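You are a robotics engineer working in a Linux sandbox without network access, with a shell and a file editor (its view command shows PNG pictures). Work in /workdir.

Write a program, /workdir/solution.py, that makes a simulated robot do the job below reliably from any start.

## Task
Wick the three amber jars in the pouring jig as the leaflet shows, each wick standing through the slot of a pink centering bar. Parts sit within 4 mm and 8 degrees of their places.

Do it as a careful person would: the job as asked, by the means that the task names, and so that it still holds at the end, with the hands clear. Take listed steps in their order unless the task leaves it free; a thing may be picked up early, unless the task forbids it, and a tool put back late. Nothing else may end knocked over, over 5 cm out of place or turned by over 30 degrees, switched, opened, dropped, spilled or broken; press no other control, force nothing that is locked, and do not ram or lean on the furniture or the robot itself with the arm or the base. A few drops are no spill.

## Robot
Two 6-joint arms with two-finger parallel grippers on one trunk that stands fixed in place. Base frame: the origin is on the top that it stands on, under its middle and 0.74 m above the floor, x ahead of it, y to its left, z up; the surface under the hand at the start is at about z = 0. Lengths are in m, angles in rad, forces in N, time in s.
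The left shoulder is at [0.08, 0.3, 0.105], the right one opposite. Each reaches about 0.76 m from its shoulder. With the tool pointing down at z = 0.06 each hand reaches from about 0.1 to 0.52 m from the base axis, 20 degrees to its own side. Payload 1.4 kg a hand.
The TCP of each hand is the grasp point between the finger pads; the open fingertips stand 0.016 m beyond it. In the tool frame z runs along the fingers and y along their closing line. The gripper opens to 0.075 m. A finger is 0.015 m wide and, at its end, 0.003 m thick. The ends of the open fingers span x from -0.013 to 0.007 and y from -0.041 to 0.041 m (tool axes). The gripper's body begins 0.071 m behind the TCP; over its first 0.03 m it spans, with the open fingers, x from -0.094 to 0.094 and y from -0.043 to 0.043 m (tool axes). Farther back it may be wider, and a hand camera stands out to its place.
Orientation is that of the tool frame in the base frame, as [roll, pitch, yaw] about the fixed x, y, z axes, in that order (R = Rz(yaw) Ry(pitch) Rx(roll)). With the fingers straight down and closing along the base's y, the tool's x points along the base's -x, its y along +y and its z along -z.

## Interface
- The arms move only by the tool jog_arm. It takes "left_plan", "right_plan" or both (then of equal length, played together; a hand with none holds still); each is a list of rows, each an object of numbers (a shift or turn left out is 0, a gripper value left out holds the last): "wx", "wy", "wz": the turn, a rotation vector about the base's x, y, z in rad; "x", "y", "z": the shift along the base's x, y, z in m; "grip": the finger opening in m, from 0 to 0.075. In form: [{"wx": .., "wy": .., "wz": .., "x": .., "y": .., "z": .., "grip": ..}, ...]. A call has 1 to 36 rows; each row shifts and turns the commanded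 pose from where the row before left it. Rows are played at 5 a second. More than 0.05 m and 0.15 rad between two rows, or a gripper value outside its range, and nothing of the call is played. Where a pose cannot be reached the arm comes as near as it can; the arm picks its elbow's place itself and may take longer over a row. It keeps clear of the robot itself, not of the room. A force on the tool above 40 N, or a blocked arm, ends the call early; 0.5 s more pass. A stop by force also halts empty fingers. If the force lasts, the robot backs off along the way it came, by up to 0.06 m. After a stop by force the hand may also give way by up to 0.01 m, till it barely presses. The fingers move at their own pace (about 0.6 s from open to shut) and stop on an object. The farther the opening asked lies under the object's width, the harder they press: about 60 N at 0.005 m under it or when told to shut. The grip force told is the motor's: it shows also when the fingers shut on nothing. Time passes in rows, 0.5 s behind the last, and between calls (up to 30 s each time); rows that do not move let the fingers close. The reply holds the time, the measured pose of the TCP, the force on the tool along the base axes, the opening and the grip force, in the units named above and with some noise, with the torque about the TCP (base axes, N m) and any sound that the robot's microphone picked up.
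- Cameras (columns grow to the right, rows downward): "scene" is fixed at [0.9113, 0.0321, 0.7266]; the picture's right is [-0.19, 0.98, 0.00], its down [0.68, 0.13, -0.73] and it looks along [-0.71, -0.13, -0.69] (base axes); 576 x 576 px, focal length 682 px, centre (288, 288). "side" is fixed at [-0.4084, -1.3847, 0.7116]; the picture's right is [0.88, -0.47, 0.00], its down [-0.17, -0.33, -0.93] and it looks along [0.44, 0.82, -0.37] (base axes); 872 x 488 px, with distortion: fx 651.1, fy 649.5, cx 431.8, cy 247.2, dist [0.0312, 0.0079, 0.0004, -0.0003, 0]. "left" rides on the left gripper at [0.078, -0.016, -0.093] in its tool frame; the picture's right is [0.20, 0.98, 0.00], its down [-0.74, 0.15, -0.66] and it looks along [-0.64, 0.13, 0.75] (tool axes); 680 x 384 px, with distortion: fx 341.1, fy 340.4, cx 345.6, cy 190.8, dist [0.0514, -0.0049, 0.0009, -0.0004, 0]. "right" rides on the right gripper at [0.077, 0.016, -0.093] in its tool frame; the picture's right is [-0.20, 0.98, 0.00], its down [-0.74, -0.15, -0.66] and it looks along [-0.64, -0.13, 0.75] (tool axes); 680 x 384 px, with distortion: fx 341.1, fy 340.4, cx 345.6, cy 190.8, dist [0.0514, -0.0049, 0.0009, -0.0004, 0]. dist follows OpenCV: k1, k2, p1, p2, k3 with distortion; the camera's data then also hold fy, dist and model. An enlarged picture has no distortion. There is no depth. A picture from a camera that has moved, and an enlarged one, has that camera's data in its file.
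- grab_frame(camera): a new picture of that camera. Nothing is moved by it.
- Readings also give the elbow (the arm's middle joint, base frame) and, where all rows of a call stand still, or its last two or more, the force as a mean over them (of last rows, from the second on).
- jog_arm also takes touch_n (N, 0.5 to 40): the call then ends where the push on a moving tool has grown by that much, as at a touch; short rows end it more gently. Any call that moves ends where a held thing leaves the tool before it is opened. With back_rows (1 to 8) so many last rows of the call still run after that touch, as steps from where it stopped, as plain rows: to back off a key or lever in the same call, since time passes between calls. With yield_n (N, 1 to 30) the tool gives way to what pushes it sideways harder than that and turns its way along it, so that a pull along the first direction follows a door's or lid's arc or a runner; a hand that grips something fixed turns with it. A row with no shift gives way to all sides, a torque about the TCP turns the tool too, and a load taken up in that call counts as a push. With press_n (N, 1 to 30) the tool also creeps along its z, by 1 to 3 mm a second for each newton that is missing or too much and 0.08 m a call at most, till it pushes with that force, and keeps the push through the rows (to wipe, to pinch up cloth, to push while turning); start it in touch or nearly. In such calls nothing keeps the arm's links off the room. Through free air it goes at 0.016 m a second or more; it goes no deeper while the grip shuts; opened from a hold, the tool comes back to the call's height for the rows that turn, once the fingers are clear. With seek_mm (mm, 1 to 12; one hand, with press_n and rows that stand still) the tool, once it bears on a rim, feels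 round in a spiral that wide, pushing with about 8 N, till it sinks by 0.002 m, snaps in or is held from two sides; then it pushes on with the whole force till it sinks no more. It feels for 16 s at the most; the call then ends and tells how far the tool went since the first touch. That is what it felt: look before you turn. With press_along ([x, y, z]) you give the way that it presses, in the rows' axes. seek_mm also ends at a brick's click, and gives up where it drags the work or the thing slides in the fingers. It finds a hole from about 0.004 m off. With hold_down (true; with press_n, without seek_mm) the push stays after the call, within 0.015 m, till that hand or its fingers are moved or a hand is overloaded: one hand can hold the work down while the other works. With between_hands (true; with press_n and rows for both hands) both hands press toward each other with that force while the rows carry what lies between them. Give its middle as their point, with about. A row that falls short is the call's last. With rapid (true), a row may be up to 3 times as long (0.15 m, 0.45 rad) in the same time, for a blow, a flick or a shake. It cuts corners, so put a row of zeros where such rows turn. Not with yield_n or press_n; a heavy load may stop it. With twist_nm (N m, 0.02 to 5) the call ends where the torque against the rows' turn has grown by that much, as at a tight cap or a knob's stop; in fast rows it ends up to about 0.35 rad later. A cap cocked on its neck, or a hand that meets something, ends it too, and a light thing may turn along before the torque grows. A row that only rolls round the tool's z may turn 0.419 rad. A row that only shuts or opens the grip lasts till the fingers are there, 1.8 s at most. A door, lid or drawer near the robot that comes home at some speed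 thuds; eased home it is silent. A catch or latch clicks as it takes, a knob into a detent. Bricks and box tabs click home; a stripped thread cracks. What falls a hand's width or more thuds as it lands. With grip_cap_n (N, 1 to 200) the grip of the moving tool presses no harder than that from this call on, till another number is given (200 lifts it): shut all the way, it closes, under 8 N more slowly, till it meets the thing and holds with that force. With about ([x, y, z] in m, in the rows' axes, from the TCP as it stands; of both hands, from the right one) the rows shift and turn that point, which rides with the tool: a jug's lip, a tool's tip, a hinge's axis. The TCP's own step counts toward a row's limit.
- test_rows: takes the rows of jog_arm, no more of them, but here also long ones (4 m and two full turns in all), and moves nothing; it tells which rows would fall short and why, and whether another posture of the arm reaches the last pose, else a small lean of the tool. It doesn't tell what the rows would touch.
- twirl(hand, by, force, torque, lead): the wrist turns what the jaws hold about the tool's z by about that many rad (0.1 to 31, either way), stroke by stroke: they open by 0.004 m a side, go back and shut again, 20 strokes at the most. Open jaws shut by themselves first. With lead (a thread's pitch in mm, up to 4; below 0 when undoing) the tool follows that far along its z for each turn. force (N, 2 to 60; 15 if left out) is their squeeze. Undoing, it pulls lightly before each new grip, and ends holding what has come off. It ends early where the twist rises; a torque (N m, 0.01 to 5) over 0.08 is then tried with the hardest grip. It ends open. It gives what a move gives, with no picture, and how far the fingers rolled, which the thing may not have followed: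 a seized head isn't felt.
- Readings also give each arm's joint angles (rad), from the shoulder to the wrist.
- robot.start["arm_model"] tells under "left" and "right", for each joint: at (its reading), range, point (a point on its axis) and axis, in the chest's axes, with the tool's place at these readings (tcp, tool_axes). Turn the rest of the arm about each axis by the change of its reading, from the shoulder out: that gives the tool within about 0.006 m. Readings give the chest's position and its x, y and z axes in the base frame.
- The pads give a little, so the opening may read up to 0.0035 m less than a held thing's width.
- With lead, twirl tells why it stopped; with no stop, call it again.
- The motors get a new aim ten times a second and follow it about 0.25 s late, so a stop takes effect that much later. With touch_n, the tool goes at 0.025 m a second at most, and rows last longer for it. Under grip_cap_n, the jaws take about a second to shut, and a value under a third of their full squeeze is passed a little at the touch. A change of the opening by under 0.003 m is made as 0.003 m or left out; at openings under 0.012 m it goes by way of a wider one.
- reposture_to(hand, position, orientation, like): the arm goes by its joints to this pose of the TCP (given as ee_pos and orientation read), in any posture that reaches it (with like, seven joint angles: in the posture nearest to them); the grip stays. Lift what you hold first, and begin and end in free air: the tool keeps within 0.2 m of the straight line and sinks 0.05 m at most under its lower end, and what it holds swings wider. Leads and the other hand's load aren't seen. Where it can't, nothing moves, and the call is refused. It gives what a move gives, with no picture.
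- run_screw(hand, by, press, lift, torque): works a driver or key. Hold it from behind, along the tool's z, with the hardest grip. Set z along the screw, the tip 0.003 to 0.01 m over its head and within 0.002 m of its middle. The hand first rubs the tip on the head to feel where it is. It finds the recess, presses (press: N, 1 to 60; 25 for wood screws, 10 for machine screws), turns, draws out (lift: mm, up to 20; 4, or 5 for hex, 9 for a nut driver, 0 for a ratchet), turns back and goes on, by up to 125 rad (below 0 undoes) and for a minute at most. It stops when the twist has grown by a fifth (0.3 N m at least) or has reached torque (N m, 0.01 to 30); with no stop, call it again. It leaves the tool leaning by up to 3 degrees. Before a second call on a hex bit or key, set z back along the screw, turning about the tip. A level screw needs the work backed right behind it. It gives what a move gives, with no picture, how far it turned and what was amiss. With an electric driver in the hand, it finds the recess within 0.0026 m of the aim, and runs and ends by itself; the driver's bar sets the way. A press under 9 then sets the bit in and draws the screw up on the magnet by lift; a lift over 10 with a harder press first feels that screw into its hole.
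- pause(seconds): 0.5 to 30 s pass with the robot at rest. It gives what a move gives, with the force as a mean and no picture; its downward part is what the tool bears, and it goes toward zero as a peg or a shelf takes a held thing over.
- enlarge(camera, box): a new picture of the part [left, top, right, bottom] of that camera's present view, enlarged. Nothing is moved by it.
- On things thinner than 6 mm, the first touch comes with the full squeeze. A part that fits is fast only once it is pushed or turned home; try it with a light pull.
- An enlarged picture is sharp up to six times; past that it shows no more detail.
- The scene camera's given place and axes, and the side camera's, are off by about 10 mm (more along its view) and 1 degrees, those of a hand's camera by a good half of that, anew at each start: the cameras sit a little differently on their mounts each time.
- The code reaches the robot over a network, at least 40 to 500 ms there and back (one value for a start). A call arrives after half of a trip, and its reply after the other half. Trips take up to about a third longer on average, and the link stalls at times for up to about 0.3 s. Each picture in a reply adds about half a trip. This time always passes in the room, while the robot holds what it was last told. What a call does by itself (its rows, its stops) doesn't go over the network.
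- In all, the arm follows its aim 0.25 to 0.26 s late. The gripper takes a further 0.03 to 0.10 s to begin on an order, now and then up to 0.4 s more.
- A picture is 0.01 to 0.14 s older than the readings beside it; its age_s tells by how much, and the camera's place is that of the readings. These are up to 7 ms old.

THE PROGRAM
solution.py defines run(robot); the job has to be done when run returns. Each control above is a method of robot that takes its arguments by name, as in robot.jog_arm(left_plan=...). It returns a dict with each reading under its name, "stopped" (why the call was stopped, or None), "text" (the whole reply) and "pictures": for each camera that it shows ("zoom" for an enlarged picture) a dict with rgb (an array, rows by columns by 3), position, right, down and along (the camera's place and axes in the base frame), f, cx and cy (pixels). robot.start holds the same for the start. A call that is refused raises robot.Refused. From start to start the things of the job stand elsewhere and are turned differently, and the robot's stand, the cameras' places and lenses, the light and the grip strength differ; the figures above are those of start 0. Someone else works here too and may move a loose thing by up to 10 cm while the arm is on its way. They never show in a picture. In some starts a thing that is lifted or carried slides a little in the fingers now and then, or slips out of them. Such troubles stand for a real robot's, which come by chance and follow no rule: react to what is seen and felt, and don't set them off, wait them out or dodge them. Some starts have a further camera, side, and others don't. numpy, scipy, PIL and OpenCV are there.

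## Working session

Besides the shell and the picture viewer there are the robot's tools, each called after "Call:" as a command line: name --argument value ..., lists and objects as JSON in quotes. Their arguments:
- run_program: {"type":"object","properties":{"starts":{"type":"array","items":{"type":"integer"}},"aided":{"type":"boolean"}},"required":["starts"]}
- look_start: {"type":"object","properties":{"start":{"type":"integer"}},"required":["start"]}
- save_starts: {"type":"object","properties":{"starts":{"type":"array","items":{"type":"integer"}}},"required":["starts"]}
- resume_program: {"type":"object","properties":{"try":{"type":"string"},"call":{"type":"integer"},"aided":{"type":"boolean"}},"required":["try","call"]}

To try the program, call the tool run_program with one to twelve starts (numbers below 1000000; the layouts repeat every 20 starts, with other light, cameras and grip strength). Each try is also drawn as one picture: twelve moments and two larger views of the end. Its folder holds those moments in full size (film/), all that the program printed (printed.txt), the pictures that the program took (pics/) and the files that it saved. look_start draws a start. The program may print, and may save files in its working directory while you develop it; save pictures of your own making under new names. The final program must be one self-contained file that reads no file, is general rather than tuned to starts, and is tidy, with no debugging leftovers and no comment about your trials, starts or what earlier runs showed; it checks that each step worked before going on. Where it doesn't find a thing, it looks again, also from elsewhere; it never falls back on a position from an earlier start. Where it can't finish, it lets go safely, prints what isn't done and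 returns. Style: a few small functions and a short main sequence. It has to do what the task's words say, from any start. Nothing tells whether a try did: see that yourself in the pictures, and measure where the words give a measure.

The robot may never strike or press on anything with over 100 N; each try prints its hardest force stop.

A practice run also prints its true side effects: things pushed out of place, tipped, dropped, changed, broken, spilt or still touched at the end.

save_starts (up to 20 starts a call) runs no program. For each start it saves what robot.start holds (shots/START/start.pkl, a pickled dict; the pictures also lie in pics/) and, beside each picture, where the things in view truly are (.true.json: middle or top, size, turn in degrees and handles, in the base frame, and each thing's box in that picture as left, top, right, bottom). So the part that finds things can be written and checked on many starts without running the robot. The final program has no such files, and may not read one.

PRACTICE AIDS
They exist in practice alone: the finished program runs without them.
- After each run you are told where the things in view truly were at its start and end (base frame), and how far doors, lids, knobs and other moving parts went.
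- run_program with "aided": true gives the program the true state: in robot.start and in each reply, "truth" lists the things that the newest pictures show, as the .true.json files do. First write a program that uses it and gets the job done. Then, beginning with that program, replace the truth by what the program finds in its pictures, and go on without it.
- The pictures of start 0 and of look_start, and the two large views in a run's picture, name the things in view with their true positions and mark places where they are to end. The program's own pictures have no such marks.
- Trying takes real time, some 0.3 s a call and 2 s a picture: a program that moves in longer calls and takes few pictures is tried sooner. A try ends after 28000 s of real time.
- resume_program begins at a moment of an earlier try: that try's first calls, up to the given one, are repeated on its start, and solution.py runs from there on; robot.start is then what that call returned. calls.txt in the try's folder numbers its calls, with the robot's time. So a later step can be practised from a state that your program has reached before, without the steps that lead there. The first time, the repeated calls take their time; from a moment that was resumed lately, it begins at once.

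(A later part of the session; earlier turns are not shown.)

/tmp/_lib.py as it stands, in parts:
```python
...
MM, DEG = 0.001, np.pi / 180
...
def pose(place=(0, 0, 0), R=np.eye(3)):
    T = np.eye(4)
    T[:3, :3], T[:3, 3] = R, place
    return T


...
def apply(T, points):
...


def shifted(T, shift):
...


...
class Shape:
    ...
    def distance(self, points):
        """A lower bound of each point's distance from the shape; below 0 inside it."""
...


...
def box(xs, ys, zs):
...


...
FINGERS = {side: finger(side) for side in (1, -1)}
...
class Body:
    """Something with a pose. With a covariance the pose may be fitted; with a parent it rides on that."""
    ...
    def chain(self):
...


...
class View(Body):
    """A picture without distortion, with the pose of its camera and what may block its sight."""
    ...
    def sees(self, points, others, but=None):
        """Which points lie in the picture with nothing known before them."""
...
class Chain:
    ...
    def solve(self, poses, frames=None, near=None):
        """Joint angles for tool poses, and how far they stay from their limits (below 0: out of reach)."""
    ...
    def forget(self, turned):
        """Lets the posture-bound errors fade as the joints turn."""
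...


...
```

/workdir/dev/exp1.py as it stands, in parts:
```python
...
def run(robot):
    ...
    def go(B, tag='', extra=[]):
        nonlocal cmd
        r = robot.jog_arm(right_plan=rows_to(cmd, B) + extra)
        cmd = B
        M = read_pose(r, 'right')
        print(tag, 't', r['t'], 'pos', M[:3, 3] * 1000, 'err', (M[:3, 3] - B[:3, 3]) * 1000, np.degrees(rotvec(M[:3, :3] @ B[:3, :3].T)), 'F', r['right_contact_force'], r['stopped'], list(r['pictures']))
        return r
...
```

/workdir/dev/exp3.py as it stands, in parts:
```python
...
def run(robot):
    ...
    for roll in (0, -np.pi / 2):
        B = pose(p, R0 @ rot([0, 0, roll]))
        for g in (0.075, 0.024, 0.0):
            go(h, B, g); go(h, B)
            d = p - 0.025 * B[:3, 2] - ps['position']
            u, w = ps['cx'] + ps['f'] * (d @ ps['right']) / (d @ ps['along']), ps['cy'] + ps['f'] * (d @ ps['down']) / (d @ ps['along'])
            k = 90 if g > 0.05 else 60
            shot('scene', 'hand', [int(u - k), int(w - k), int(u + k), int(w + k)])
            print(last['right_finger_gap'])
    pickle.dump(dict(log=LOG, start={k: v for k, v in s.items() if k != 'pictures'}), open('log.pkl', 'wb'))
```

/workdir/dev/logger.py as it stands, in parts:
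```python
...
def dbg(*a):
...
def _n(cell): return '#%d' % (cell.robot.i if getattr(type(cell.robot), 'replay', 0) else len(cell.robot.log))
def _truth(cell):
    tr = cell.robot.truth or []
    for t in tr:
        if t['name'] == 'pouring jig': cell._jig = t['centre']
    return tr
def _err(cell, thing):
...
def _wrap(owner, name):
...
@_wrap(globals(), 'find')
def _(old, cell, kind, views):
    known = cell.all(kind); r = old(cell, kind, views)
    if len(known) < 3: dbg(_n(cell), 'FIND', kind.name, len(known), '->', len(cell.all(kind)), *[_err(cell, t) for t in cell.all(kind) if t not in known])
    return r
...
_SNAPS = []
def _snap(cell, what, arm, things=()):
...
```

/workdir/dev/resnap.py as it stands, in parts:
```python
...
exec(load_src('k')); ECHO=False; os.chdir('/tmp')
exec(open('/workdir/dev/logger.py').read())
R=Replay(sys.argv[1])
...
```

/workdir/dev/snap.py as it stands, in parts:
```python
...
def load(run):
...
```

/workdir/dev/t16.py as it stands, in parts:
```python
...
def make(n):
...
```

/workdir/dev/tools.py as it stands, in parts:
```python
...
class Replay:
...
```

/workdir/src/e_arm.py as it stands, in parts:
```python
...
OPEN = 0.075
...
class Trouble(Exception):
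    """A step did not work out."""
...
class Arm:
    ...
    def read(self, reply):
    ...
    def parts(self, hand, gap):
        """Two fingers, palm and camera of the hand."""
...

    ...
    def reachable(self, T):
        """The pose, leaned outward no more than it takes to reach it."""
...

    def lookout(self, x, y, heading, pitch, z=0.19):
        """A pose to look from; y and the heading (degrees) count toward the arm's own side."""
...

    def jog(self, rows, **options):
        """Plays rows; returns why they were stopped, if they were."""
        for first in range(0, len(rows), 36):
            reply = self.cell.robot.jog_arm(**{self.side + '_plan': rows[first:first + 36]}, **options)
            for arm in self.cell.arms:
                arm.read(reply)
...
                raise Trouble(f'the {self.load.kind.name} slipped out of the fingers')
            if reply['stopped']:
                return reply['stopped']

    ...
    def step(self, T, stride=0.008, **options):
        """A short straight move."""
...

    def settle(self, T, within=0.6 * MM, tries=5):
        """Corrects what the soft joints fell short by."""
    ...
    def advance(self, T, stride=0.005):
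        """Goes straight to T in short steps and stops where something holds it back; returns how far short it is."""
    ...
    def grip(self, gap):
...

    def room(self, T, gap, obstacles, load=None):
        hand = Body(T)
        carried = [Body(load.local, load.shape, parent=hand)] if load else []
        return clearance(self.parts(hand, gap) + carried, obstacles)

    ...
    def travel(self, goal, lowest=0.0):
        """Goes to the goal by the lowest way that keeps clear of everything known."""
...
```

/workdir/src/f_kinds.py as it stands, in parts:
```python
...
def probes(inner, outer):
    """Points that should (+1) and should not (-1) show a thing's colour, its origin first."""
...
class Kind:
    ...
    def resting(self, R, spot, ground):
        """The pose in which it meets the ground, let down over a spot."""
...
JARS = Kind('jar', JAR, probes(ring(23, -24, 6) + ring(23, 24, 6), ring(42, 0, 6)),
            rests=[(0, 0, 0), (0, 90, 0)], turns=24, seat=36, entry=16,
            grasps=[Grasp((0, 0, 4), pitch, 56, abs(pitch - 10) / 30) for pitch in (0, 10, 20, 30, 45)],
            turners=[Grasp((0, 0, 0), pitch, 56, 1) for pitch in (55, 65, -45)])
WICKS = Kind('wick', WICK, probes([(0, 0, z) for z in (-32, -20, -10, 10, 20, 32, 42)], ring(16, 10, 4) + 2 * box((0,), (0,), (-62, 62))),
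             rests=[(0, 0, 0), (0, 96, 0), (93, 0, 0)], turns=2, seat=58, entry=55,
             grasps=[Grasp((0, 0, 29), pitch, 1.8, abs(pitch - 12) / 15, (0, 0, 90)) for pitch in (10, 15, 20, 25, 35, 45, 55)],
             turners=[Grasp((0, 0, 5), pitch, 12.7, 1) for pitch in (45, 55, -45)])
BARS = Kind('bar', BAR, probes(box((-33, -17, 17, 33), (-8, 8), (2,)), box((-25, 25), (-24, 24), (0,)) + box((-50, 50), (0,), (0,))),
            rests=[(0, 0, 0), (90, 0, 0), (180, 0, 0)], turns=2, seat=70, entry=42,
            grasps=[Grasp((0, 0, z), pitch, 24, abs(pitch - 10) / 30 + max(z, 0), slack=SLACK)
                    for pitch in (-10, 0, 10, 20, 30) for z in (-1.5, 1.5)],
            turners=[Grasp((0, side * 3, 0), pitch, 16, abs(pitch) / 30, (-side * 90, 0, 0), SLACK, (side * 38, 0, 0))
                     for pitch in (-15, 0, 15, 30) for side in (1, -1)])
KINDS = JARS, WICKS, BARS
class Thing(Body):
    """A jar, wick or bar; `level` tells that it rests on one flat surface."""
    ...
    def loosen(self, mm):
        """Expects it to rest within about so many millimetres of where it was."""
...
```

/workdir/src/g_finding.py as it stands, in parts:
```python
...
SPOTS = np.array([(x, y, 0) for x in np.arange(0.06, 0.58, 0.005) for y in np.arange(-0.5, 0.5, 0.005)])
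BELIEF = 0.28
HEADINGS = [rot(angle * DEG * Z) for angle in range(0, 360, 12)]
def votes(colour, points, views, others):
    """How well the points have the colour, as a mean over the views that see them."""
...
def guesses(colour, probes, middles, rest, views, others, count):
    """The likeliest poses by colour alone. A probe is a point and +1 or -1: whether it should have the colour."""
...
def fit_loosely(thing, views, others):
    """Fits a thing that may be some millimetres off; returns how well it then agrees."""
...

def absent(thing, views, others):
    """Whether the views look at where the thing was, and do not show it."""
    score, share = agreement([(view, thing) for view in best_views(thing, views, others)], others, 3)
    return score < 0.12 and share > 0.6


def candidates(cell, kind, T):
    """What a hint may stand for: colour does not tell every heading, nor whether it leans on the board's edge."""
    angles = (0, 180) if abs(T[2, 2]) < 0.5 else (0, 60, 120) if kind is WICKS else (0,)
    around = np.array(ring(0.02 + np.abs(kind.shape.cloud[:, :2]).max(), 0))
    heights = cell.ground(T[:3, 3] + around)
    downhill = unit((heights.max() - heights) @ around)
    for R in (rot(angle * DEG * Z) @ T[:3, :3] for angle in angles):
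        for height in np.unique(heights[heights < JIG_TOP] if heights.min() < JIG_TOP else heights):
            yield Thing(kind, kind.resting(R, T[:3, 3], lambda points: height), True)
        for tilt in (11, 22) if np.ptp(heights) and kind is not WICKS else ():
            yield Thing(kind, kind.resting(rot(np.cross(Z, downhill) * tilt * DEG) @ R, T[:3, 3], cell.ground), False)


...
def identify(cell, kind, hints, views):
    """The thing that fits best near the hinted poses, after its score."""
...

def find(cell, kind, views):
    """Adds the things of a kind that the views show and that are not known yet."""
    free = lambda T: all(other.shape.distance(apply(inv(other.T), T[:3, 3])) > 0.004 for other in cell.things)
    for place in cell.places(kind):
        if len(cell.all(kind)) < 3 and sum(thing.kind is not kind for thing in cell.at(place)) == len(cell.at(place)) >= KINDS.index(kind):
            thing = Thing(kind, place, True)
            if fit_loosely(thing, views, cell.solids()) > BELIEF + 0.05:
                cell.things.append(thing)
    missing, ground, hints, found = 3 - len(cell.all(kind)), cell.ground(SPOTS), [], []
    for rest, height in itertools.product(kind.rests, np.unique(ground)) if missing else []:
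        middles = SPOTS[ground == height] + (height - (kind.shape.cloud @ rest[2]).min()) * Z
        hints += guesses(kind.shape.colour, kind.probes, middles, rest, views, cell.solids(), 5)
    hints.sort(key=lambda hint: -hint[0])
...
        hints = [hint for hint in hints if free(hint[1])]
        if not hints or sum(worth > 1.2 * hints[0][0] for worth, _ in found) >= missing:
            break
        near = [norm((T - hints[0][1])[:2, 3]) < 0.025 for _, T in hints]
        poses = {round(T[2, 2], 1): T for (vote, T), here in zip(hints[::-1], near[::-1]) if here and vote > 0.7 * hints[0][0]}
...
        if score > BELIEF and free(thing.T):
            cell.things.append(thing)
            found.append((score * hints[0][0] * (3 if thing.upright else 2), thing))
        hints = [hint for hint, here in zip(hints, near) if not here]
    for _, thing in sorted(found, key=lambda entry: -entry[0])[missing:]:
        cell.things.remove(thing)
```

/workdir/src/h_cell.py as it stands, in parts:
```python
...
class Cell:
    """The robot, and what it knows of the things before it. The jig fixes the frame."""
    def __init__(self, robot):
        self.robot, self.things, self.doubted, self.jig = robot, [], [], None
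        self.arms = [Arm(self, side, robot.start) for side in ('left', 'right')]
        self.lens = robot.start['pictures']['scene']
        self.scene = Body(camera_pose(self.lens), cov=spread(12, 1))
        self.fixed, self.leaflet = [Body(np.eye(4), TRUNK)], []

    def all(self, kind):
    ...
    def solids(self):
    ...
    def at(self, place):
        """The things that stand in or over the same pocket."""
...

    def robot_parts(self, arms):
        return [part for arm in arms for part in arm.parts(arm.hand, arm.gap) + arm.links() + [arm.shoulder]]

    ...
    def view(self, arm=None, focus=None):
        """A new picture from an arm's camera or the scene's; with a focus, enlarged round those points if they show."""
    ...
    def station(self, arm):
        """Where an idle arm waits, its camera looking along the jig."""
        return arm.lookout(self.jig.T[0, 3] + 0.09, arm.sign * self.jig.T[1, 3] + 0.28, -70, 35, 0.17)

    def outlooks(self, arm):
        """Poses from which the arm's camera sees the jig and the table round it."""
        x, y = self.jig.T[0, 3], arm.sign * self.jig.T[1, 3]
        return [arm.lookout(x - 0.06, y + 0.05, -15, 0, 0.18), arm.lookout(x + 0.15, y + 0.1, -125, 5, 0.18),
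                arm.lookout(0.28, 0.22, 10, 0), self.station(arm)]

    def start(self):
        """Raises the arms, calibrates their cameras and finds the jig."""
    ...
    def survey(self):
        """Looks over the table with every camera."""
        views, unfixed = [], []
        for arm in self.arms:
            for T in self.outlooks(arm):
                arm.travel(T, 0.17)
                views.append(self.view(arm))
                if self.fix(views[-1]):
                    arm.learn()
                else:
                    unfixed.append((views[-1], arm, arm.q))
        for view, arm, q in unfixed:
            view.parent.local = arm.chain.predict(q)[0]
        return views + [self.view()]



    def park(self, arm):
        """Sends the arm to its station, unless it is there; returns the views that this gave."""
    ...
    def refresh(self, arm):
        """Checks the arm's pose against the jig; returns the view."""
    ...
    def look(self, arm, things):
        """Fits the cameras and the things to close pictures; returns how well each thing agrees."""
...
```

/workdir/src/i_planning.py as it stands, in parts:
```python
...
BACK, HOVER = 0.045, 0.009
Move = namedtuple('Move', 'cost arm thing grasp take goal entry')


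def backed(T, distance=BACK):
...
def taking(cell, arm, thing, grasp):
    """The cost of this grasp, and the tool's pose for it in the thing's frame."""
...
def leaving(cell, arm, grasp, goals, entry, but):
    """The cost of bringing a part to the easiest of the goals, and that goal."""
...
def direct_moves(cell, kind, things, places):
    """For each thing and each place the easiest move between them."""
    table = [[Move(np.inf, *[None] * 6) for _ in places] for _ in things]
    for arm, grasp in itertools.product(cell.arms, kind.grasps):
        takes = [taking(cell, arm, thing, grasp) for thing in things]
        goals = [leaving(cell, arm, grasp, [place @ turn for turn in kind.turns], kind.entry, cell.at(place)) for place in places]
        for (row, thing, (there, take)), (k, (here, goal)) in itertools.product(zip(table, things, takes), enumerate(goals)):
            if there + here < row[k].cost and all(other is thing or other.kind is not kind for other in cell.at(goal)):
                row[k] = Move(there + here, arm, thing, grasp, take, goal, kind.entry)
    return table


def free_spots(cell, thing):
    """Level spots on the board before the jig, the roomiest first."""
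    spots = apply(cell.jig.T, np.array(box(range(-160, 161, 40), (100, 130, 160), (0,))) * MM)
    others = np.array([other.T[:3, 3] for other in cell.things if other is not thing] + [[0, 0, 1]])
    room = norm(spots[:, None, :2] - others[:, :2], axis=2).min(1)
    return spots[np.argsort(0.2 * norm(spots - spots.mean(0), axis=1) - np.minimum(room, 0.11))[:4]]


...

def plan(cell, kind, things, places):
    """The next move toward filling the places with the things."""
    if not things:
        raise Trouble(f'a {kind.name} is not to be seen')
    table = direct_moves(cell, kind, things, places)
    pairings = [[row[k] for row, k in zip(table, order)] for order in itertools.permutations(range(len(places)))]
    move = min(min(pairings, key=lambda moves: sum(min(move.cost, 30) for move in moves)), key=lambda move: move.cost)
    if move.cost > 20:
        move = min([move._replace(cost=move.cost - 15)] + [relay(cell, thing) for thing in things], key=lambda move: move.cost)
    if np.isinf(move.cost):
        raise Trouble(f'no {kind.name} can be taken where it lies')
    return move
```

View /workdir/runs/010_start9/film.png

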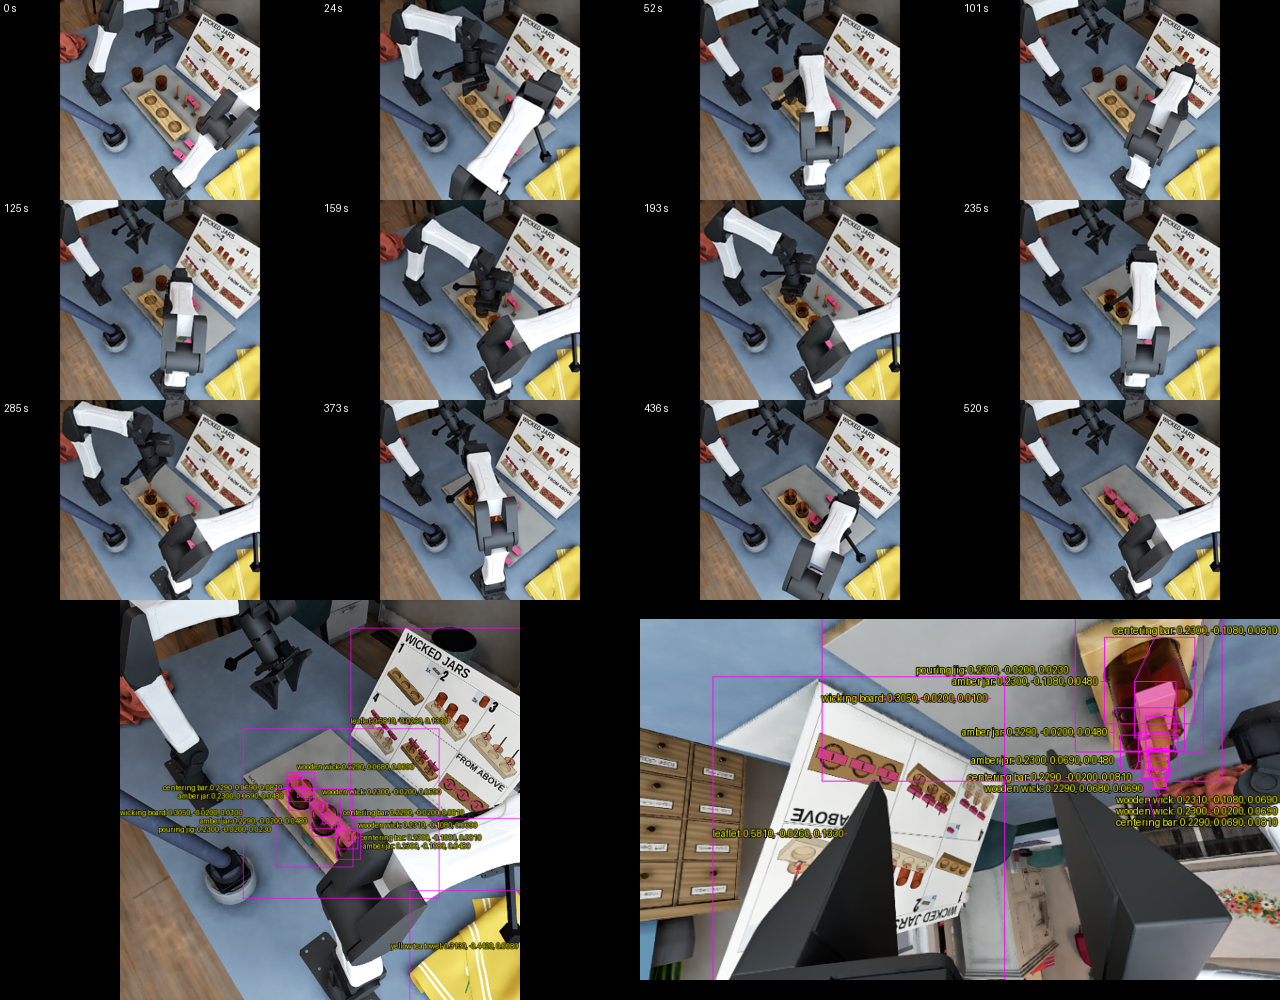

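```bash
cd /workdir; ls -l --time-style=full-iso runs/010_start*/log.pkl runs/010_start9/pics/000_left.png runs/010_start9/solution.py | cut -c25-; sed -n '/PLAN.*wick/,$p' runs/010_start9/dbg.txt | cut -c1-300 | awk '/PLAN/{n++} n==3||n==5' | grep -v "settle\|fix"; cd dev; export OMP_NUM_THREADS=1; python3 - <<'E'
from tools import *
R=Replay('010_start6')
for i in range(94,99): 
    r=R.log[i][2]; print(i+1,R.log[i][0],len(R.log[i][1].get('right_plan',[])),r['stopped'],r['right_ee_pos'],r['right_finger_gap'],r['right_finger_force'], '|', r['text'][:200].replace('\n',' ') if i==95 else '')
E
```

```text
 4458607 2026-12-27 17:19:24.467478305 +0000 runs/010_start2/log.pkl
 4421608 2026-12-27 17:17:54.780797406 +0000 runs/010_start6/log.pkl
 6665365 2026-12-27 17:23:14.595342624 +0000 runs/010_start9/log.pkl
  335443 1970-01-01 00:00:00.000000000 +0000 runs/010_start9/pics/000_left.png
   70798 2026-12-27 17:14:38.653704705 +0000 runs/010_start9/solution.py
#254 PLAN right wick [347. -95.  58.] -> [232. -11.  70.]  g2 cost 1.6
#255   grip 20.8 -> 20.7 [0.5 0.9 0.3|-0.0 0.0 0.1]
#258   look hand [-0.3 -0.1 -0.8|-0.1 0.0 0.1] | wick 0.88 err(0.5 0.0 0.1 y-1 t0/0 z58) d[0.4 0.4 0.2|-0.1 0.0 2.0]
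#261   look hand [0.2 0.4 -0.2|-0.1 0.0 -0.1] | wick 0.89 err(0.7 -0.7 -0.0 y-1 t0/0 z58) d[0.7 0.1 -0.1|-0.1 0.1 -0.2]
#263 #268   advance short -0.9 [-0.5 -0.3 0.9|-0.2 0.2 -0.0]
#269   grip 0.0 -> 0.7 [-0.0 0.1 0.2|-0.0 -0.0 -0.2]
#271   look hand [-0.1 0.1 0.0|0.0 0.0 0.0] | wick 0.70 err(0.2 -0.0 1.2 y-1 t0/0 z137) held[1.4 -0.1 -2.7|-0.0 -0.3 0.7] | jar 0.61 err(-0.6 -0.1 0.0 t0/0 z48) d[-0.1 -0.1 -0.2|-0.0 0.4 0.0]
#278   look hand [-0.1 0.2 -0.2|-0.1 -0.0 -0.0] | wick 0.70 err(0.2 -0.3 0.7 y-1 t0/0 z134) held[1.6 -0.0 -2.7|0.0 -0.3 0.9] | jar 0.64 err(-0.5 -0.2 0.1 t0/0 z48) d[0.1 -0.0 0.1|-0.0 0.2 0.0]
#280 #293   advance short 0.2 [-0.2 -0.3 -0.1|-0.0 0.0 -0.1]
#294   grip 12.7 -> 12.6 [0.1 0.2 0.4|0.2 0.1 0.1]
#296   look hand [-0.2 0.2 -0.5|-0.0 0.1 0.1] | wick 0.47 err(4.0 -0.6 0.3 y-0 t1/0 z69) d[0.3 3.9 -0.9|-0.0 -0.6 0.5]
#301   grip 75.0 -> 74.7 [-0.3 0.3 0.1|-0.0 -0.1 0.0]
#316 PLAN right bar [ 171. -216.   19.] -> [232. -99.  82.]  g4 cost 1.8
#317   grip 43.0 -> 43.2 [0.1 -0.0 -0.0|0.1 -0.0 -0.1]
#320   look hand [0.0 0.1 -0.2|-0.0 0.0 0.0] | bar 0.71 err(-0.1 0.1 -0.1 y-0 t0/0 z20) d[0.7 -0.2 0.5|0.3 -0.1 -0.1]
#324   look hand [-0.0 -0.2 -0.2|-0.0 0.1 0.0] | bar 0.71 err(-0.1 0.1 -0.1 y-0 t0/0 z20) d[0.0 -0.0 -0.0|0.3 -0.1 0.0]
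#326 #331   advance short -0.3 [-0.7 0.5 0.3|0.0 -0.1 -0.1]
#332   grip 0.0 -> 23.5 [0.2 0.1 -0.0|-0.0 0.4 0.2]
#334   look hand [0.2 -0.0 -0.2|-0.0 0.0 0.0] | bar 0.75 err(-0.2 0.2 -0.0 y0 t1/1 z138) held[0.1 0.4 -2.7|0.4 0.4 0.4] | jar 0.67 err(-0.3 -0.3 0.4 t1/0 z48) d[-0.0 -0.2 0.2|-0.4 0.3 0.0] | wick 0.91 err(-0.2 -0.5 0.3 y-1 t0/0 z69) d[0.0 0.1 0.0|0.1 0.0 -0.8]
#341   look hand [0.1 -0.1 0.2|-0.0 -0.0 0.0] | bar 0.74 err(-0.0 -0.5 0.8 y-0 t0/1 z132) held[0.1 0.4 -2.6|0.5 0.4 0.4] | jar 0.68 err(-0.3 -0.5 0.6 t0/0 z48) d[-0.1 -0.1 0.2|-0.3 0.3 0.0] | wick 0.90 err(-0.2 -0.6 0.5 y-1 t0/0 z69) d[0.1 0.1 0.2|0.1 0.1 -0.7]
#343 #347   advance short 0.4 [-0.8 0.4 -0.3|0.1 0.1 -0.1]
#347 #354   advance short 0.1 [0.2 0.2 -0.2|0.1 0.0 0.2]
#355   grip 35.5 -> 35.4 [0.1 -0.2 1.0|-0.1 0.1 0.0]
#357   look hand [-0.1 0.4 0.4|-0.1 -0.0 -0.1] | bar 0.81 err(-0.2 -0.6 0.8 y0 t1/0 z81) d[-0.4 0.1 -0.4|-0.3 0.4 0.3]
#361   grip 75.0 -> 74.5 [-0.5 0.2 -0.3|-0.1 -0.3 0.2]
95 jog_arm 2 None [0.4021, -0.0219, 0.0619] 0.055 60.0 | 
96 jog_arm 27 stopped in row 6 (right hand): the held thing left the tool; the commanded pose is now the measured one [0.3995, -0.0236, 0.1518] 0.0 38.1 | t: 192.3 left_ee_pos: [0.318, 0.2105, 0.1748] left_orientation: [3.122, 0.621, 1.911] left_contact_force: [-0.6, -0.4, 0.3] left_torque: [0.02, 0.01, 0.01] left_finger_gap: 0.0745 left_finger_force: 0
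97 jog_arm 2 None [0.3995, -0.0239, 0.1522] 0.0121 0.1 | 
98 jog_arm 2 None [0.4041, -0.0215, 0.1638] 0.0121 0.1 | 
99 jog_arm 3 None [0.3925, -0.0316, 0.1952] 0.0121 0.1 | 
```

```bash
cd /workdir/dev; export OMP_NUM_THREADS=1; python3 snap.py 010_start9 296 198 334
```

```text
#296   look hand [-0.2 0.2 -0.5|-0.0 0.1 0.1] | wick 0.47 err(4.0 -0.6 0.3 y-0 t1/0 z69) d[0.3 3.9 -0.9|-0.0 -0.6 0.5]
#198   look hand [-0.4 -0.2 0.1|0.0 -0.0 0.0] | wick 0.79 err(-0.3 -0.5 0.3 y0 t0/0 z69) d[0.3 1.0 -0.4|0.0 -0.2 1.1]
#334   look hand [0.2 -0.0 -0.2|-0.0 0.0 0.0] | bar 0.75 err(-0.2 0.2 -0.0 y0 t1/1 z138) held[0.1 0.4 -2.7|0.4 0.4 0.4] | jar 0.67 err(-0.3 -0.3 0.4 t1/0 z48) d[-0.0 -0.2 0.2|-0.4 0.3 0.0] | wick 0.91 err(-0.2 -0.5 0.3 y-1 t0/0 z69) d[0.0 0.1 0.0|0.1 0.0 -0.8]
```

View /workdir/view/a.png

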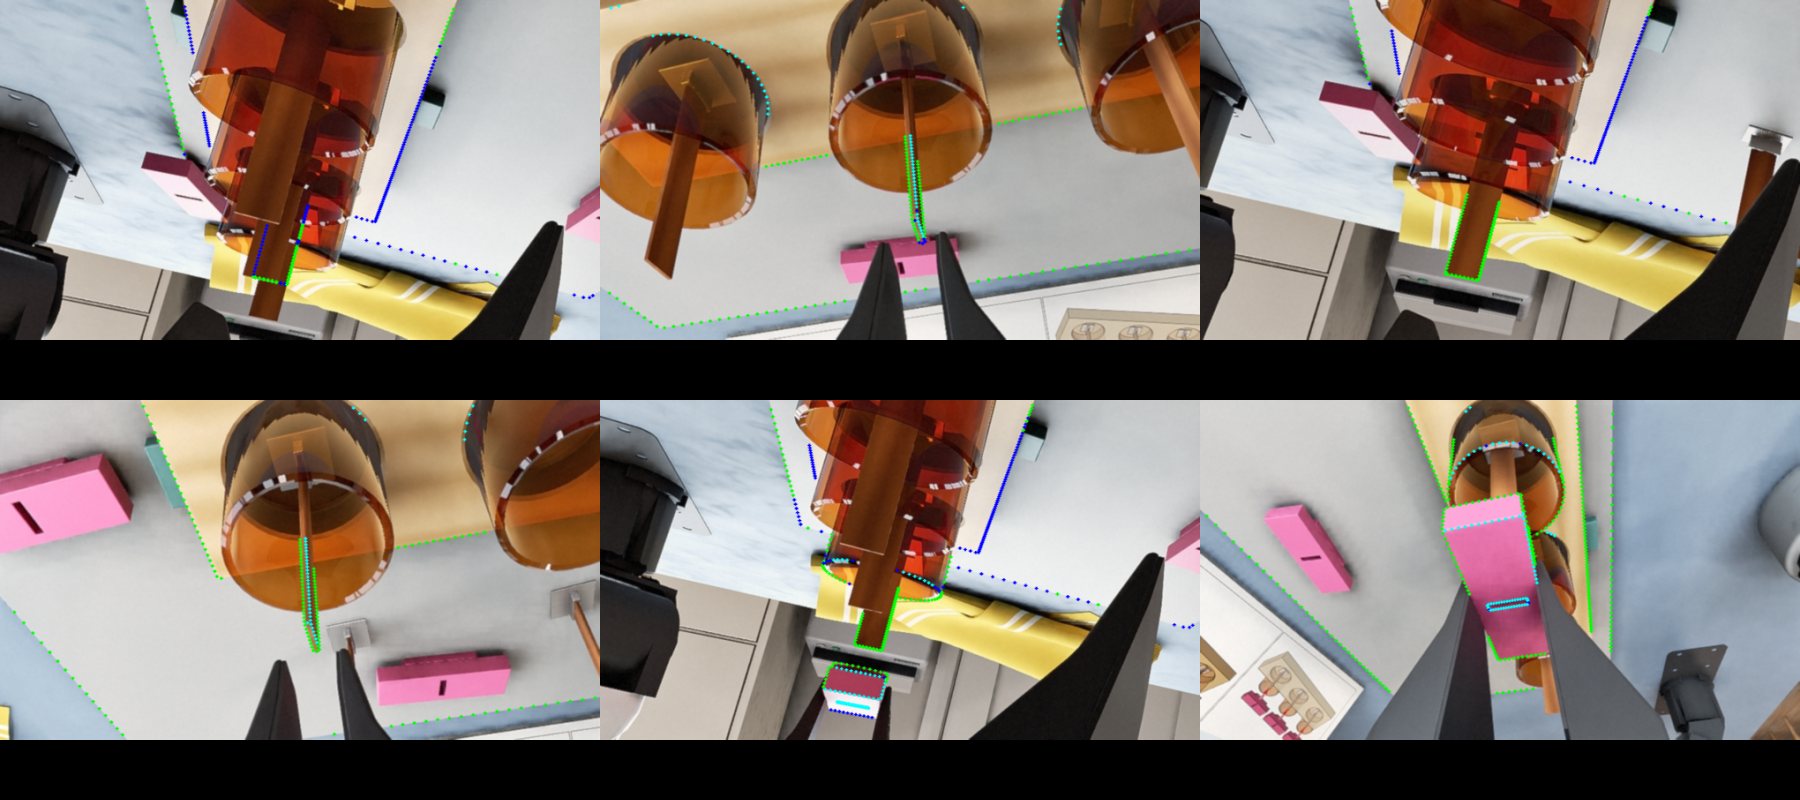

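```bash
cd /workdir/dev; export OMP_NUM_THREADS=1; cat > t18.py <<'E'
from t16 import *
c=make(0); res=[]
pts=np.array(box((-125,-88,-44,0,44,88,125),(-42,-25,0,25,42),(22,))+box((-110,-88,0,88,110),(-28,0,28),(50,80,110,140)))*MM
V={a:View(dict(a.lens),a.mount,parent=Body(np.eye(4))) for a in c.arms}
for dx,dy,h,p,z in itertools.product((.12,.15,.18),(.25,.28),(-70,-80,-90,-100),(25,35),(.15,.17,.19)):
    sh=[];mg=[];off=[];room=[]
    for jx,jy in((.28,-.07),(.23,.08),(.23,-.12),(.28,.03)):
        c.jig.local[:2,3]=jx,jy; c.leaflet[0].local=c.jig.local
        for a in c.arms:
            T=a.lookout(jx+dx,a.sign*jy+dy,h,p,z); v=V[a]; v.parent.local=T; v.blockers=a.parts(Body(T),OPEN)[:3]
            sh.append(v.sees(apply(c.jig.T,pts),[]).mean()); mg.append(a.chain.solve(T)[1][0]/DEG); e=v.T[:3,3]; off.append(np.degrees(np.arctan2(e[0]-jx,abs(e[1]-jy))));room.append(a.room(T,OPEN,c.leaflet))
    res.append((min(sh),np.mean(sh),min(mg),min(off),max(off),min(room),dx,dy,h,p,z))
for r in sorted([r for r in res if r[2]>3 and r[3]>11],reverse=True)[:12]: print(np.array(r))
E
python3 t18.py; python3 - <<'E'
from tools import *
R=Replay('010_start9')
g=[(e[2]['right_finger_gap'],e[2]['left_finger_gap']) for e in R.log if e[0]=='jog_arm']
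g=np.array(g).ravel()*1000; print(np.unique(g[g<3],return_counts=True))
E
```

```text
[  0.78   0.87   4.19  12.12  13.07   0.03   0.12   0.25 -80.    35.     0.17]
[  0.77   0.87   4.04  14.83  16.21   0.03   0.15   0.28 -80.    35.     0.17]
[  0.76   0.85   4.87  11.69  13.07   0.03   0.12   0.25 -80.    35.     0.19]
[  0.76   0.84   4.58  16.58  17.47   0.03   0.15   0.25 -80.    35.     0.17]
[  0.75   0.8    5.44  12.34  13.07   0.03   0.12   0.25 -80.    35.     0.15]
[  0.74   0.85   5.18  15.02  16.21   0.03   0.15   0.28 -80.    35.     0.15]
[  0.74   0.82   4.3   16.38  17.47   0.03   0.15   0.25 -80.    35.     0.19]
[  0.72   0.76   4.49  16.85  20.1    0.03   0.15   0.25 -90.    35.     0.19]
[  0.71   0.82   5.88  16.79  17.47   0.03   0.15   0.25 -80.    35.     0.15]
[  0.68   0.85   4.21  14.45  16.21   0.03   0.15   0.28 -80.    35.     0.19]
[  0.68   0.76   5.16  11.97  13.52   0.03   0.12   0.25 -80.    25.     0.19]
[  0.68   0.75   4.89  14.45  18.69   0.03   0.15   0.28 -90.    35.     0.19]
(array([0.7]), array([54]))
```

```bash
cd /workdir; python3 - <<'E'
s=open('src/h_cell.py').read()
s=s.replace("self.jig.T[0, 3] + 0.09, arm.sign * self.jig.T[1, 3] + 0.28, -70, 35, 0.17)","self.jig.T[0, 3] + 0.15, arm.sign * self.jig.T[1, 3] + 0.28, -80, 35, 0.17)")
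s=s.replace("its camera looking along the jig.","its camera looking at the jig from a little before its line.")
s=s.replace('''    def robot_parts(self, arms):''','''    def forget(self, thing):
        self.things.remove(thing)
        self.doubted.append(thing.T[:3, 3])

    def doubts(self, thing):
        """How often a thing was given up at this spot."""
        return sum(norm((spot - thing.T[:3, 3])[:2]) < 0.015 for spot in self.doubted)

    def robot_parts(self, arms):''')
s=s.replace('''        x, y = self.jig.T[0, 3], arm.sign * self.jig.T[1, 3]
        return [arm.lookout(x - 0.06, y + 0.05, -15, 0, 0.18), arm.lookout(x + 0.15, y + 0.1, -125, 5, 0.18),
                arm.lookout(0.28, 0.22, 10, 0), self.station(arm)]''','''        x, y, swing = self.jig.T[0, 3], arm.sign * self.jig.T[1, 3], (0, 1, -1)[self.surveys % 3]
        return [arm.lookout(x - 0.06, y + 0.05, -15 + 25 * swing, 0, 0.18), arm.lookout(x + 0.15, y + 0.1, -125, 5 - 15 * swing, 0.18),
                arm.lookout(0.28 - 0.06 * swing, 0.22, 10 + 40 * swing, 0), self.station(arm)]''')
s=s.replace("self.robot, self.things, self.doubted, self.jig = robot, [], [], None","self.robot, self.things, self.doubted, self.jig, self.surveys = robot, [], [], None, 0")
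s=s.replace('''        return views + [self.view()]''','''        self.surveys += 1
        return views + [self.view()]''')
open('src/h_cell.py','w').write(s)

s=open('src/e_arm.py').read()
s=s.replace('''            if self.load and self.gap < 0.7 * self.load.grasp.width - 0.004:
                raise Trouble(f'the {self.load.kind.name} slipped out of the fingers')
''','''            if self.load and (not self.holds(self.load.grasp) or 'left the tool' in (reply['stopped'] or '')):
                lost, self.load = self.load, None
                self.cell.forget(lost)
                raise Trouble(f'a {lost.kind.name} slipped out of the fingers')
''')
s=s.replace('''    def room(self, T''','''    def holds(self, grasp):
        return max(grasp.width - 0.005, 0.1 * MM) < self.gap < grasp.width + 0.003

    def room(self, T''')
open('src/e_arm.py','w').write(s)

s=open('src/f_kinds.py').read()
s=s.replace("seat=58, entry=55","seat=57, entry=56").replace("seat=70, entry=42","seat=69, entry=42")
open('src/f_kinds.py','w').write(s)

s=open('src/g_finding.py').read()
a=s.index('def absent'); b=s.index('def candidates')
s=s[:a]+'''def absent(thing, views, others):
    """Whether some view looks at where the thing was, and none shows its colour there."""
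    points = apply(thing.T, thing.kind.probes[thing.kind.probes[:, 3] > 0, :3])
    others = [other for other in others if other is not thing]
    shown = [votes(thing.shape.colour, points, [view], others).mean() for view in views if view.sees(points, others).mean() > 0.8]
    return max(shown, default=1) < 0.15


'''+s[b:]
a=s.index('def find(cell'); 
s=s[:a]+'''def find_in_places(cell, kind, views):
    """Adds the things of a kind that stand in their places and are not known yet."""
    for place in cell.places(kind):
        if len(cell.all(kind)) < 3 and {thing.kind for thing in cell.at(place)} == set(KINDS[:KINDS.index(kind)]):
            thing = Thing(kind, place, True)
            if fit_loosely(thing, views, cell.solids()) > BELIEF + 0.05:
                cell.things.append(thing)


def find(cell, kind, views, spots):
    """Adds the loose things of a kind that the views show at the spots and that are not known yet."""
    free = lambda T: all(other.shape.distance(apply(inv(other.T), T[:3, 3])) > 0.004 for other in cell.things)
    missing, ground, hints, found = 3 - len(cell.all(kind)), cell.ground(spots), [], []
    for rest, height in itertools.product(kind.rests, np.unique(ground)) if missing else []:
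        middles = spots[ground == height] + (height - (kind.shape.cloud @ rest[2]).min()) * Z
        hints += guesses(kind.shape.colour, kind.probes, middles, rest, views, cell.solids(), 5)
    hints.sort(key=lambda hint: -hint[0])
    for _ in range(missing + 3):
        hints = [hint for hint in hints if free(hint[1])]
        if not hints or sum(worth > 1.2 * hints[0][0] for worth, _ in found) >= missing:
            break
        near = [norm((T - hints[0][1])[:2, 3]) < 0.025 for _, T in hints]
        poses = {round(T[2, 2], 1): T for (vote, T), here in zip(hints[::-1], near[::-1]) if here and vote > 0.7 * hints[0][0]}
        score, thing = identify(cell, kind, poses.values(), views)
        if score > BELIEF and free(thing.T):
            cell.things.append(thing)
            found.append((score * hints[0][0] * (3 if thing.upright else 2) * 0.7 ** cell.doubts(thing), thing))
        hints = [hint for hint, here in zip(hints, near) if not here]
    for _, thing in sorted(found, key=lambda entry: -entry[0])[missing:]:
        cell.things.remove(thing)


'''
open('src/g_finding.py','w').write(s)

s=open('src/i_planning.py').read()
a=s.index('def free_spots'); b=s.index('def plan(')
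s=s[:a]+'''def setting_down(cell, arm, thing, grasp):
    """The cost of standing the thing on a free spot of the board before the jig, and the pose to leave it in."""
    spots = apply(cell.jig.T, np.array(box(range(-160, 161, 40), (100, 130, 160), (0,))) * MM)
    others = np.array([other.T[:3, 3] for other in cell.things if other is not thing] + [[0, 0, 1]])
    room = norm(spots[:, None, :2] - others[:, :2], axis=2).min(1)
    spots = spots[np.argsort(0.2 * norm(spots - spots.mean(0), axis=1) - np.minimum(room, 0.11))[:4]]
    return leaving(cell, arm, grasp, [thing.kind.resting(R @ grasp.down[:3, :3], spot, cell.ground)
                                      for spot in spots for R in HEADINGS], 0, [thing])


def relay(cell, thing):
    """A move that stands the thing upright on a free spot, where it is easier to take."""
    best = NO_MOVE
    for arm, grasp in itertools.product(cell.arms, thing.kind.grasps if thing.upright else thing.kind.turners):
        there, take = taking(cell, arm, thing, grasp)
        if there < best.cost:
            here, goal = setting_down(cell, arm, thing, grasp)
            if there + here < best.cost:
                best = Move(there + here, arm, thing, grasp, take, goal, 0)
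    return best


'''+s[b:]
s=s.replace("Move(np.inf, *[None] * 6) for _ in places]","NO_MOVE for _ in places]")
s=s.replace("take goal entry')\n","take goal entry')\nNO_MOVE = Move(np.inf, *[None] * 6)\n")
open('src/i_planning.py','w').write(s)
E
cat > src/j_handling.py <<'E'
# ---------------------------------------------------------------- handling

def sight(cell, arm, thing, mm, least=BELIEF):
    """Measures a resting thing anew."""
    thing.loosen(mm)
    if cell.look(arm, [thing])[0] < least:
        cell.forget(thing)
        raise Trouble(f'a {thing.kind.name} is not where it was')


def approach(cell, move):
    """Brings the open fingers over the part, and looks whether all still lies where it did."""
    arm, thing = move.arm, move.thing
    for other in set(cell.arms) - {arm}:
        cell.park(other)
    arm.grip(move.grasp.gap)
    arm.travel(backed(thing.T @ move.take), 0.13)
    views = [cell.refresh(arm), cell.view()]
    gone = [other for other in cell.things if not cell.doubts(other) and absent(other, views, cell.solids())]
    for other in gone:
        cell.forget(other)
    if gone:
        raise Trouble(f'a {gone[0].kind.name} has been moved')
    sight(cell, arm, thing, 4, BELIEF if cell.doubts(thing) else 0.42)
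    arm.settle(backed(thing.T @ move.take, BACK - 0.008), 1.5 * MM)
    sight(cell, arm, thing, 2)


def let_go(arm, gap):
    """Opens the fingers and draws them back."""
    if arm.load:
        arm.load.loosen(2)
        arm.load = None
    arm.grip(min(OPEN, gap))
    arm.step(backed(arm.hand.T, 0.012))
    arm.step(arm.reachable(backed(arm.hand.T, BACK - 0.012)), 0.012)


def pick(cell, move):
    arm, thing, grasp = move.arm, move.thing, move.grasp
    if arm.advance(thing.T @ move.take, 0.008) < 0.004:
        arm.grip(0)
    if not arm.holds(grasp):
        let_go(arm, grasp.gap)
        cell.forget(thing)
        raise Trouble(f'the fingers did not get a {thing.kind.name}')
    arm.load, thing.grasp = thing, grasp
    thing.grip(arm.hand, inv(grasp.T), 3)


def line_up(cell, move):
    """Holds the part just over its goal, a bar over the wick's tip; returns that pose."""
    arm, thing = move.arm, move.thing
    below = cell.at(move.goal) if move.entry else []
    over = shifted(move.goal, (move.entry + HOVER) * Z)
    arm.travel(shifted(over, 0.003 * Z) @ inv(thing.local))
    cell.refresh(arm)
    for mm in (3, 1.5, 1, 1):
        thing.grip(arm.hand, thing.local, mm)
        for other in below:
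            other.loosen(1)
        if cell.look(arm, [thing] + below)[0] < BELIEF:
            raise Trouble(f'the {thing.kind.name} does not sit in the fingers as it was gripped')
        for wick in set(below) & set(cell.all(WICKS)):
            over[:2, 3] = apply(wick.T, 0.046 * Z)[:2]
        if mm < 3 and norm((over - thing.T)[:2, 3]) < 1.2 * MM:
            break
        arm.settle(over @ inv(thing.local))
    return over


def put(cell, move):
    arm, thing = move.arm, move.thing
    for _ in range(3):
        over = line_up(cell, move)
        if thing.kind is BARS and move.entry:
            arm.advance(shifted(over, -0.02 * Z) @ inv(thing.local))
        if arm.advance(move.goal @ inv(thing.local)) < 0.004:
            break
        arm.step(shifted(arm.hand.T, (over - thing.T)[2, 3] * Z))
    else:
        raise Trouble(f'the {thing.kind.name} does not go down')
    let_go(arm, move.grasp.width + 0.011)
    if not move.entry:
        thing.local = thing.kind.resting(move.goal[:3, :3] @ move.grasp.down[:3, :3].T, thing.T[:3, 3], cell.ground)
    thing.level = True
    sight(cell, arm, thing, 1.5 if move.entry else 7)
    cell.park(arm)


def unload(cell):
    """Sets down on the board whatever a hand still holds."""
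    for arm in cell.arms:
        if arm.load:
            thing = arm.load
            goal = setting_down(cell, arm, thing, thing.grasp)[1] @ inv(thing.local)
            arm.travel(shifted(goal, 0.02 * Z))
            arm.advance(goal)
            let_go(arm, thing.grasp.gap)
            cell.forget(thing)


E
cat > src/k_main.py <<'E'
# ---------------------------------------------------------------- the job

def misfit(thing, place):
    """How far a thing is from a place, as a share of what is allowed."""
    off = inv(place) @ thing.T
    turn = 0 if thing.kind is JARS else np.arcsin(min(1, abs(off[1, 0])))
    return max(norm(off[:3, 3]) / 0.004, max(np.arccos(min(1, off[2, 2])), turn) / (8 * DEG))


def pending(cell, kind):
    """The things of a kind that are not in a place, and the places that lack one."""
    things, places = cell.all(kind), cell.places(kind)
    return ([thing for thing in things if all(misfit(thing, place) > 0.75 for place in places)],
            [place for place in places if all(misfit(thing, place) > 0.75 for thing in things)])


def take_stock(cell, near):
    """Looks for the things that are not accounted for: near where they were given up, then all over the table."""
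    views = [cell.refresh(arm) for arm in cell.arms] if near else []
    for arm in cell.arms if cell.surveys else []:
        views += cell.park(arm)
    if near:
        views.append(cell.view())
        spots = SPOTS[norm(SPOTS[:, None, :2] - np.array(cell.doubted)[-3:, :2], axis=2).min(1) < 0.13]
        for kind in KINDS:
            find_in_places(cell, kind, views)
            find(cell, kind, views, spots)
    if len(cell.things) < 9:
        views += cell.survey()
        for kind in KINDS:
            find_in_places(cell, kind, views)
            find(cell, kind, views, SPOTS)


def inspect(cell):
    """Measures everything once more, with the hands clear."""
    for arm in cell.arms:
        cell.park(arm)
    for place in cell.places(JARS):
        things = cell.at(place)
        for thing in things:
            thing.loosen(1)
        for thing, score in zip(things, cell.look(cell.arms[0], things)):
            if score < 0.15:
                cell.forget(thing)
                raise Trouble(f'a {thing.kind.name} does not show in its place')


def next_kind(cell):
    return next((kind for kind in KINDS if pending(cell, kind)[1]), None)


def work(cell):
    """Jars, then wicks, then bars; after any trouble it looks again and goes on from what it sees."""
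    failures = 0
    for _ in range(30):
        try:
            unload(cell)
            if len(cell.things) < 9 and (failures or not cell.surveys):
                take_stock(cell, near=bool(cell.doubted) and failures < 3)
            kind = next_kind(cell)
            if kind:
                move = plan(cell, kind, *pending(cell, kind))
                approach(cell, move)
                pick(cell, move)
                put(cell, move)
            if not next_kind(cell):
                inspect(cell)
            if not next_kind(cell):
                return
            failures = 0
        except Trouble as trouble:
            print('Trouble:', trouble)
            failures += 1
            if failures > 5:
                return


def run(robot):
    cell = Cell(robot)
    try:
        cell.start()
        work(cell)
        unload(cell)
        for arm in cell.arms:
            cell.park(arm)
    except (Trouble, robot.Refused) as trouble:
        print('Stopped:', trouble)
    for kind in KINDS:
        left = len(pending(cell, kind)[1]) if cell.jig else 3
        print(f'Not done: {left} of the 3 {kind.name}s not in place.' if left else f'All {kind.name}s are in place.')
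E
python3 - <<'E'
s=open('/workdir/dev/logger.py').read()
s=s.replace('''def _(old, cell, kind, views):
    known = cell.all(kind); r = old(cell, kind, views)
''','''def _(old, cell, kind, views, spots):
    known = cell.all(kind); r = old(cell, kind, views, spots)
''')
s+='''@_wrap(Cell, 'view')
def _(old, cell, *a, **k):
    v = old(cell, *a, **k)
    if v: v.n = int(_n(cell)[1:]) - 1
    return v
_SHAPES = {id(v): k for k, v in globals().items() if isinstance(v, Shape)} | {id(v): k for k, v in FINGERS.items()}
@_wrap(globals(), 'find_in_places')
def _(old, cell, kind, views):
    if kind is JARS:
        _snap(cell, 'find', cell.arms[0]); _SNAPS[-1].update(doubted=list(cell.doubted), views=[(v.n, v.T, [(_SHAPES[id(b.shape)], b.T) for b in v.blockers]) for v in views])
    known = cell.all(kind); old(cell, kind, views)
    if len(cell.all(kind)) > len(known): dbg(_n(cell), 'FOUND IN PLACE', kind.name, *[_err(cell, t) for t in cell.all(kind) if t not in known])
'''
s=s.replace('''def _truth(cell):
    tr = cell.robot.truth or []
''','''def _truth(cell):
    tr = cell.robot.truth or []
''')
open('/workdir/dev/logger.py','w').write(s)
s=open('/workdir/dev/t16.py').read()
open('/workdir/dev/t16.py','w').write(s)
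E
cat > dev/sum.py <<'E'
"""Summary of runs: python3 sum.py 011"""
import sys,glob,re,os
for d in sorted(glob.glob('/workdir/runs/%s*'%sys.argv[1])):
    L=open(d+'/dbg.txt').read().split('\n') if os.path.exists(d+'/dbg.txt') else []
    o=[];n=''
    for l in L:
        if l.startswith('#'): n=l.split()[0]
        if 'PLAN' in l: w=l.split(); o.append(w[2][0].upper()+w[3][0]+('*' if 'relay' in l else ''))
        elif 'TROUBLE' in l: o.append('[%s %s]'%(n,l[8:]))
        elif 'STOPPED' in l and 'left the tool' not in l: o.append('{%s}'%l[:90])
        elif 'FIND' in l and ('FAR' in l or '-> 3' not in l): o.append('<%s>'%l[:110])
        elif 'advance' in l and float(l.split('short')[1].split()[0])>2.5: o.append('(%s short %s)'%(n,l.split('short')[1].split()[0]))
    print(os.path.basename(d),' '.join(o))
E
./build.sh dev/logger.py dev/recorder.py; cd dev; OMP_NUM_THREADS=1 python3 t16.py 0 12
```

```text
1518 solution.py
0 7s Lj g1 0.6 | Lj g1 0.9 | Rj g2 1.2 | Rw g1 1.0 | Rw g1 1.3 | Rw g3 1.9 | Rb g4 2.2 | Rb g4 2.3 | Rb*RELAY g14 12.1 | Rb g4 3.0
12 6s Lj g1 0.4 | Lj g1 0.7 | Lj g1 1.1 | Lw g1 1.1 | Rw g1 1.4 | Lw g2 1.7 | Rb g4 2.7 | Rb g6 2.9 | Rb g5 7.2
```

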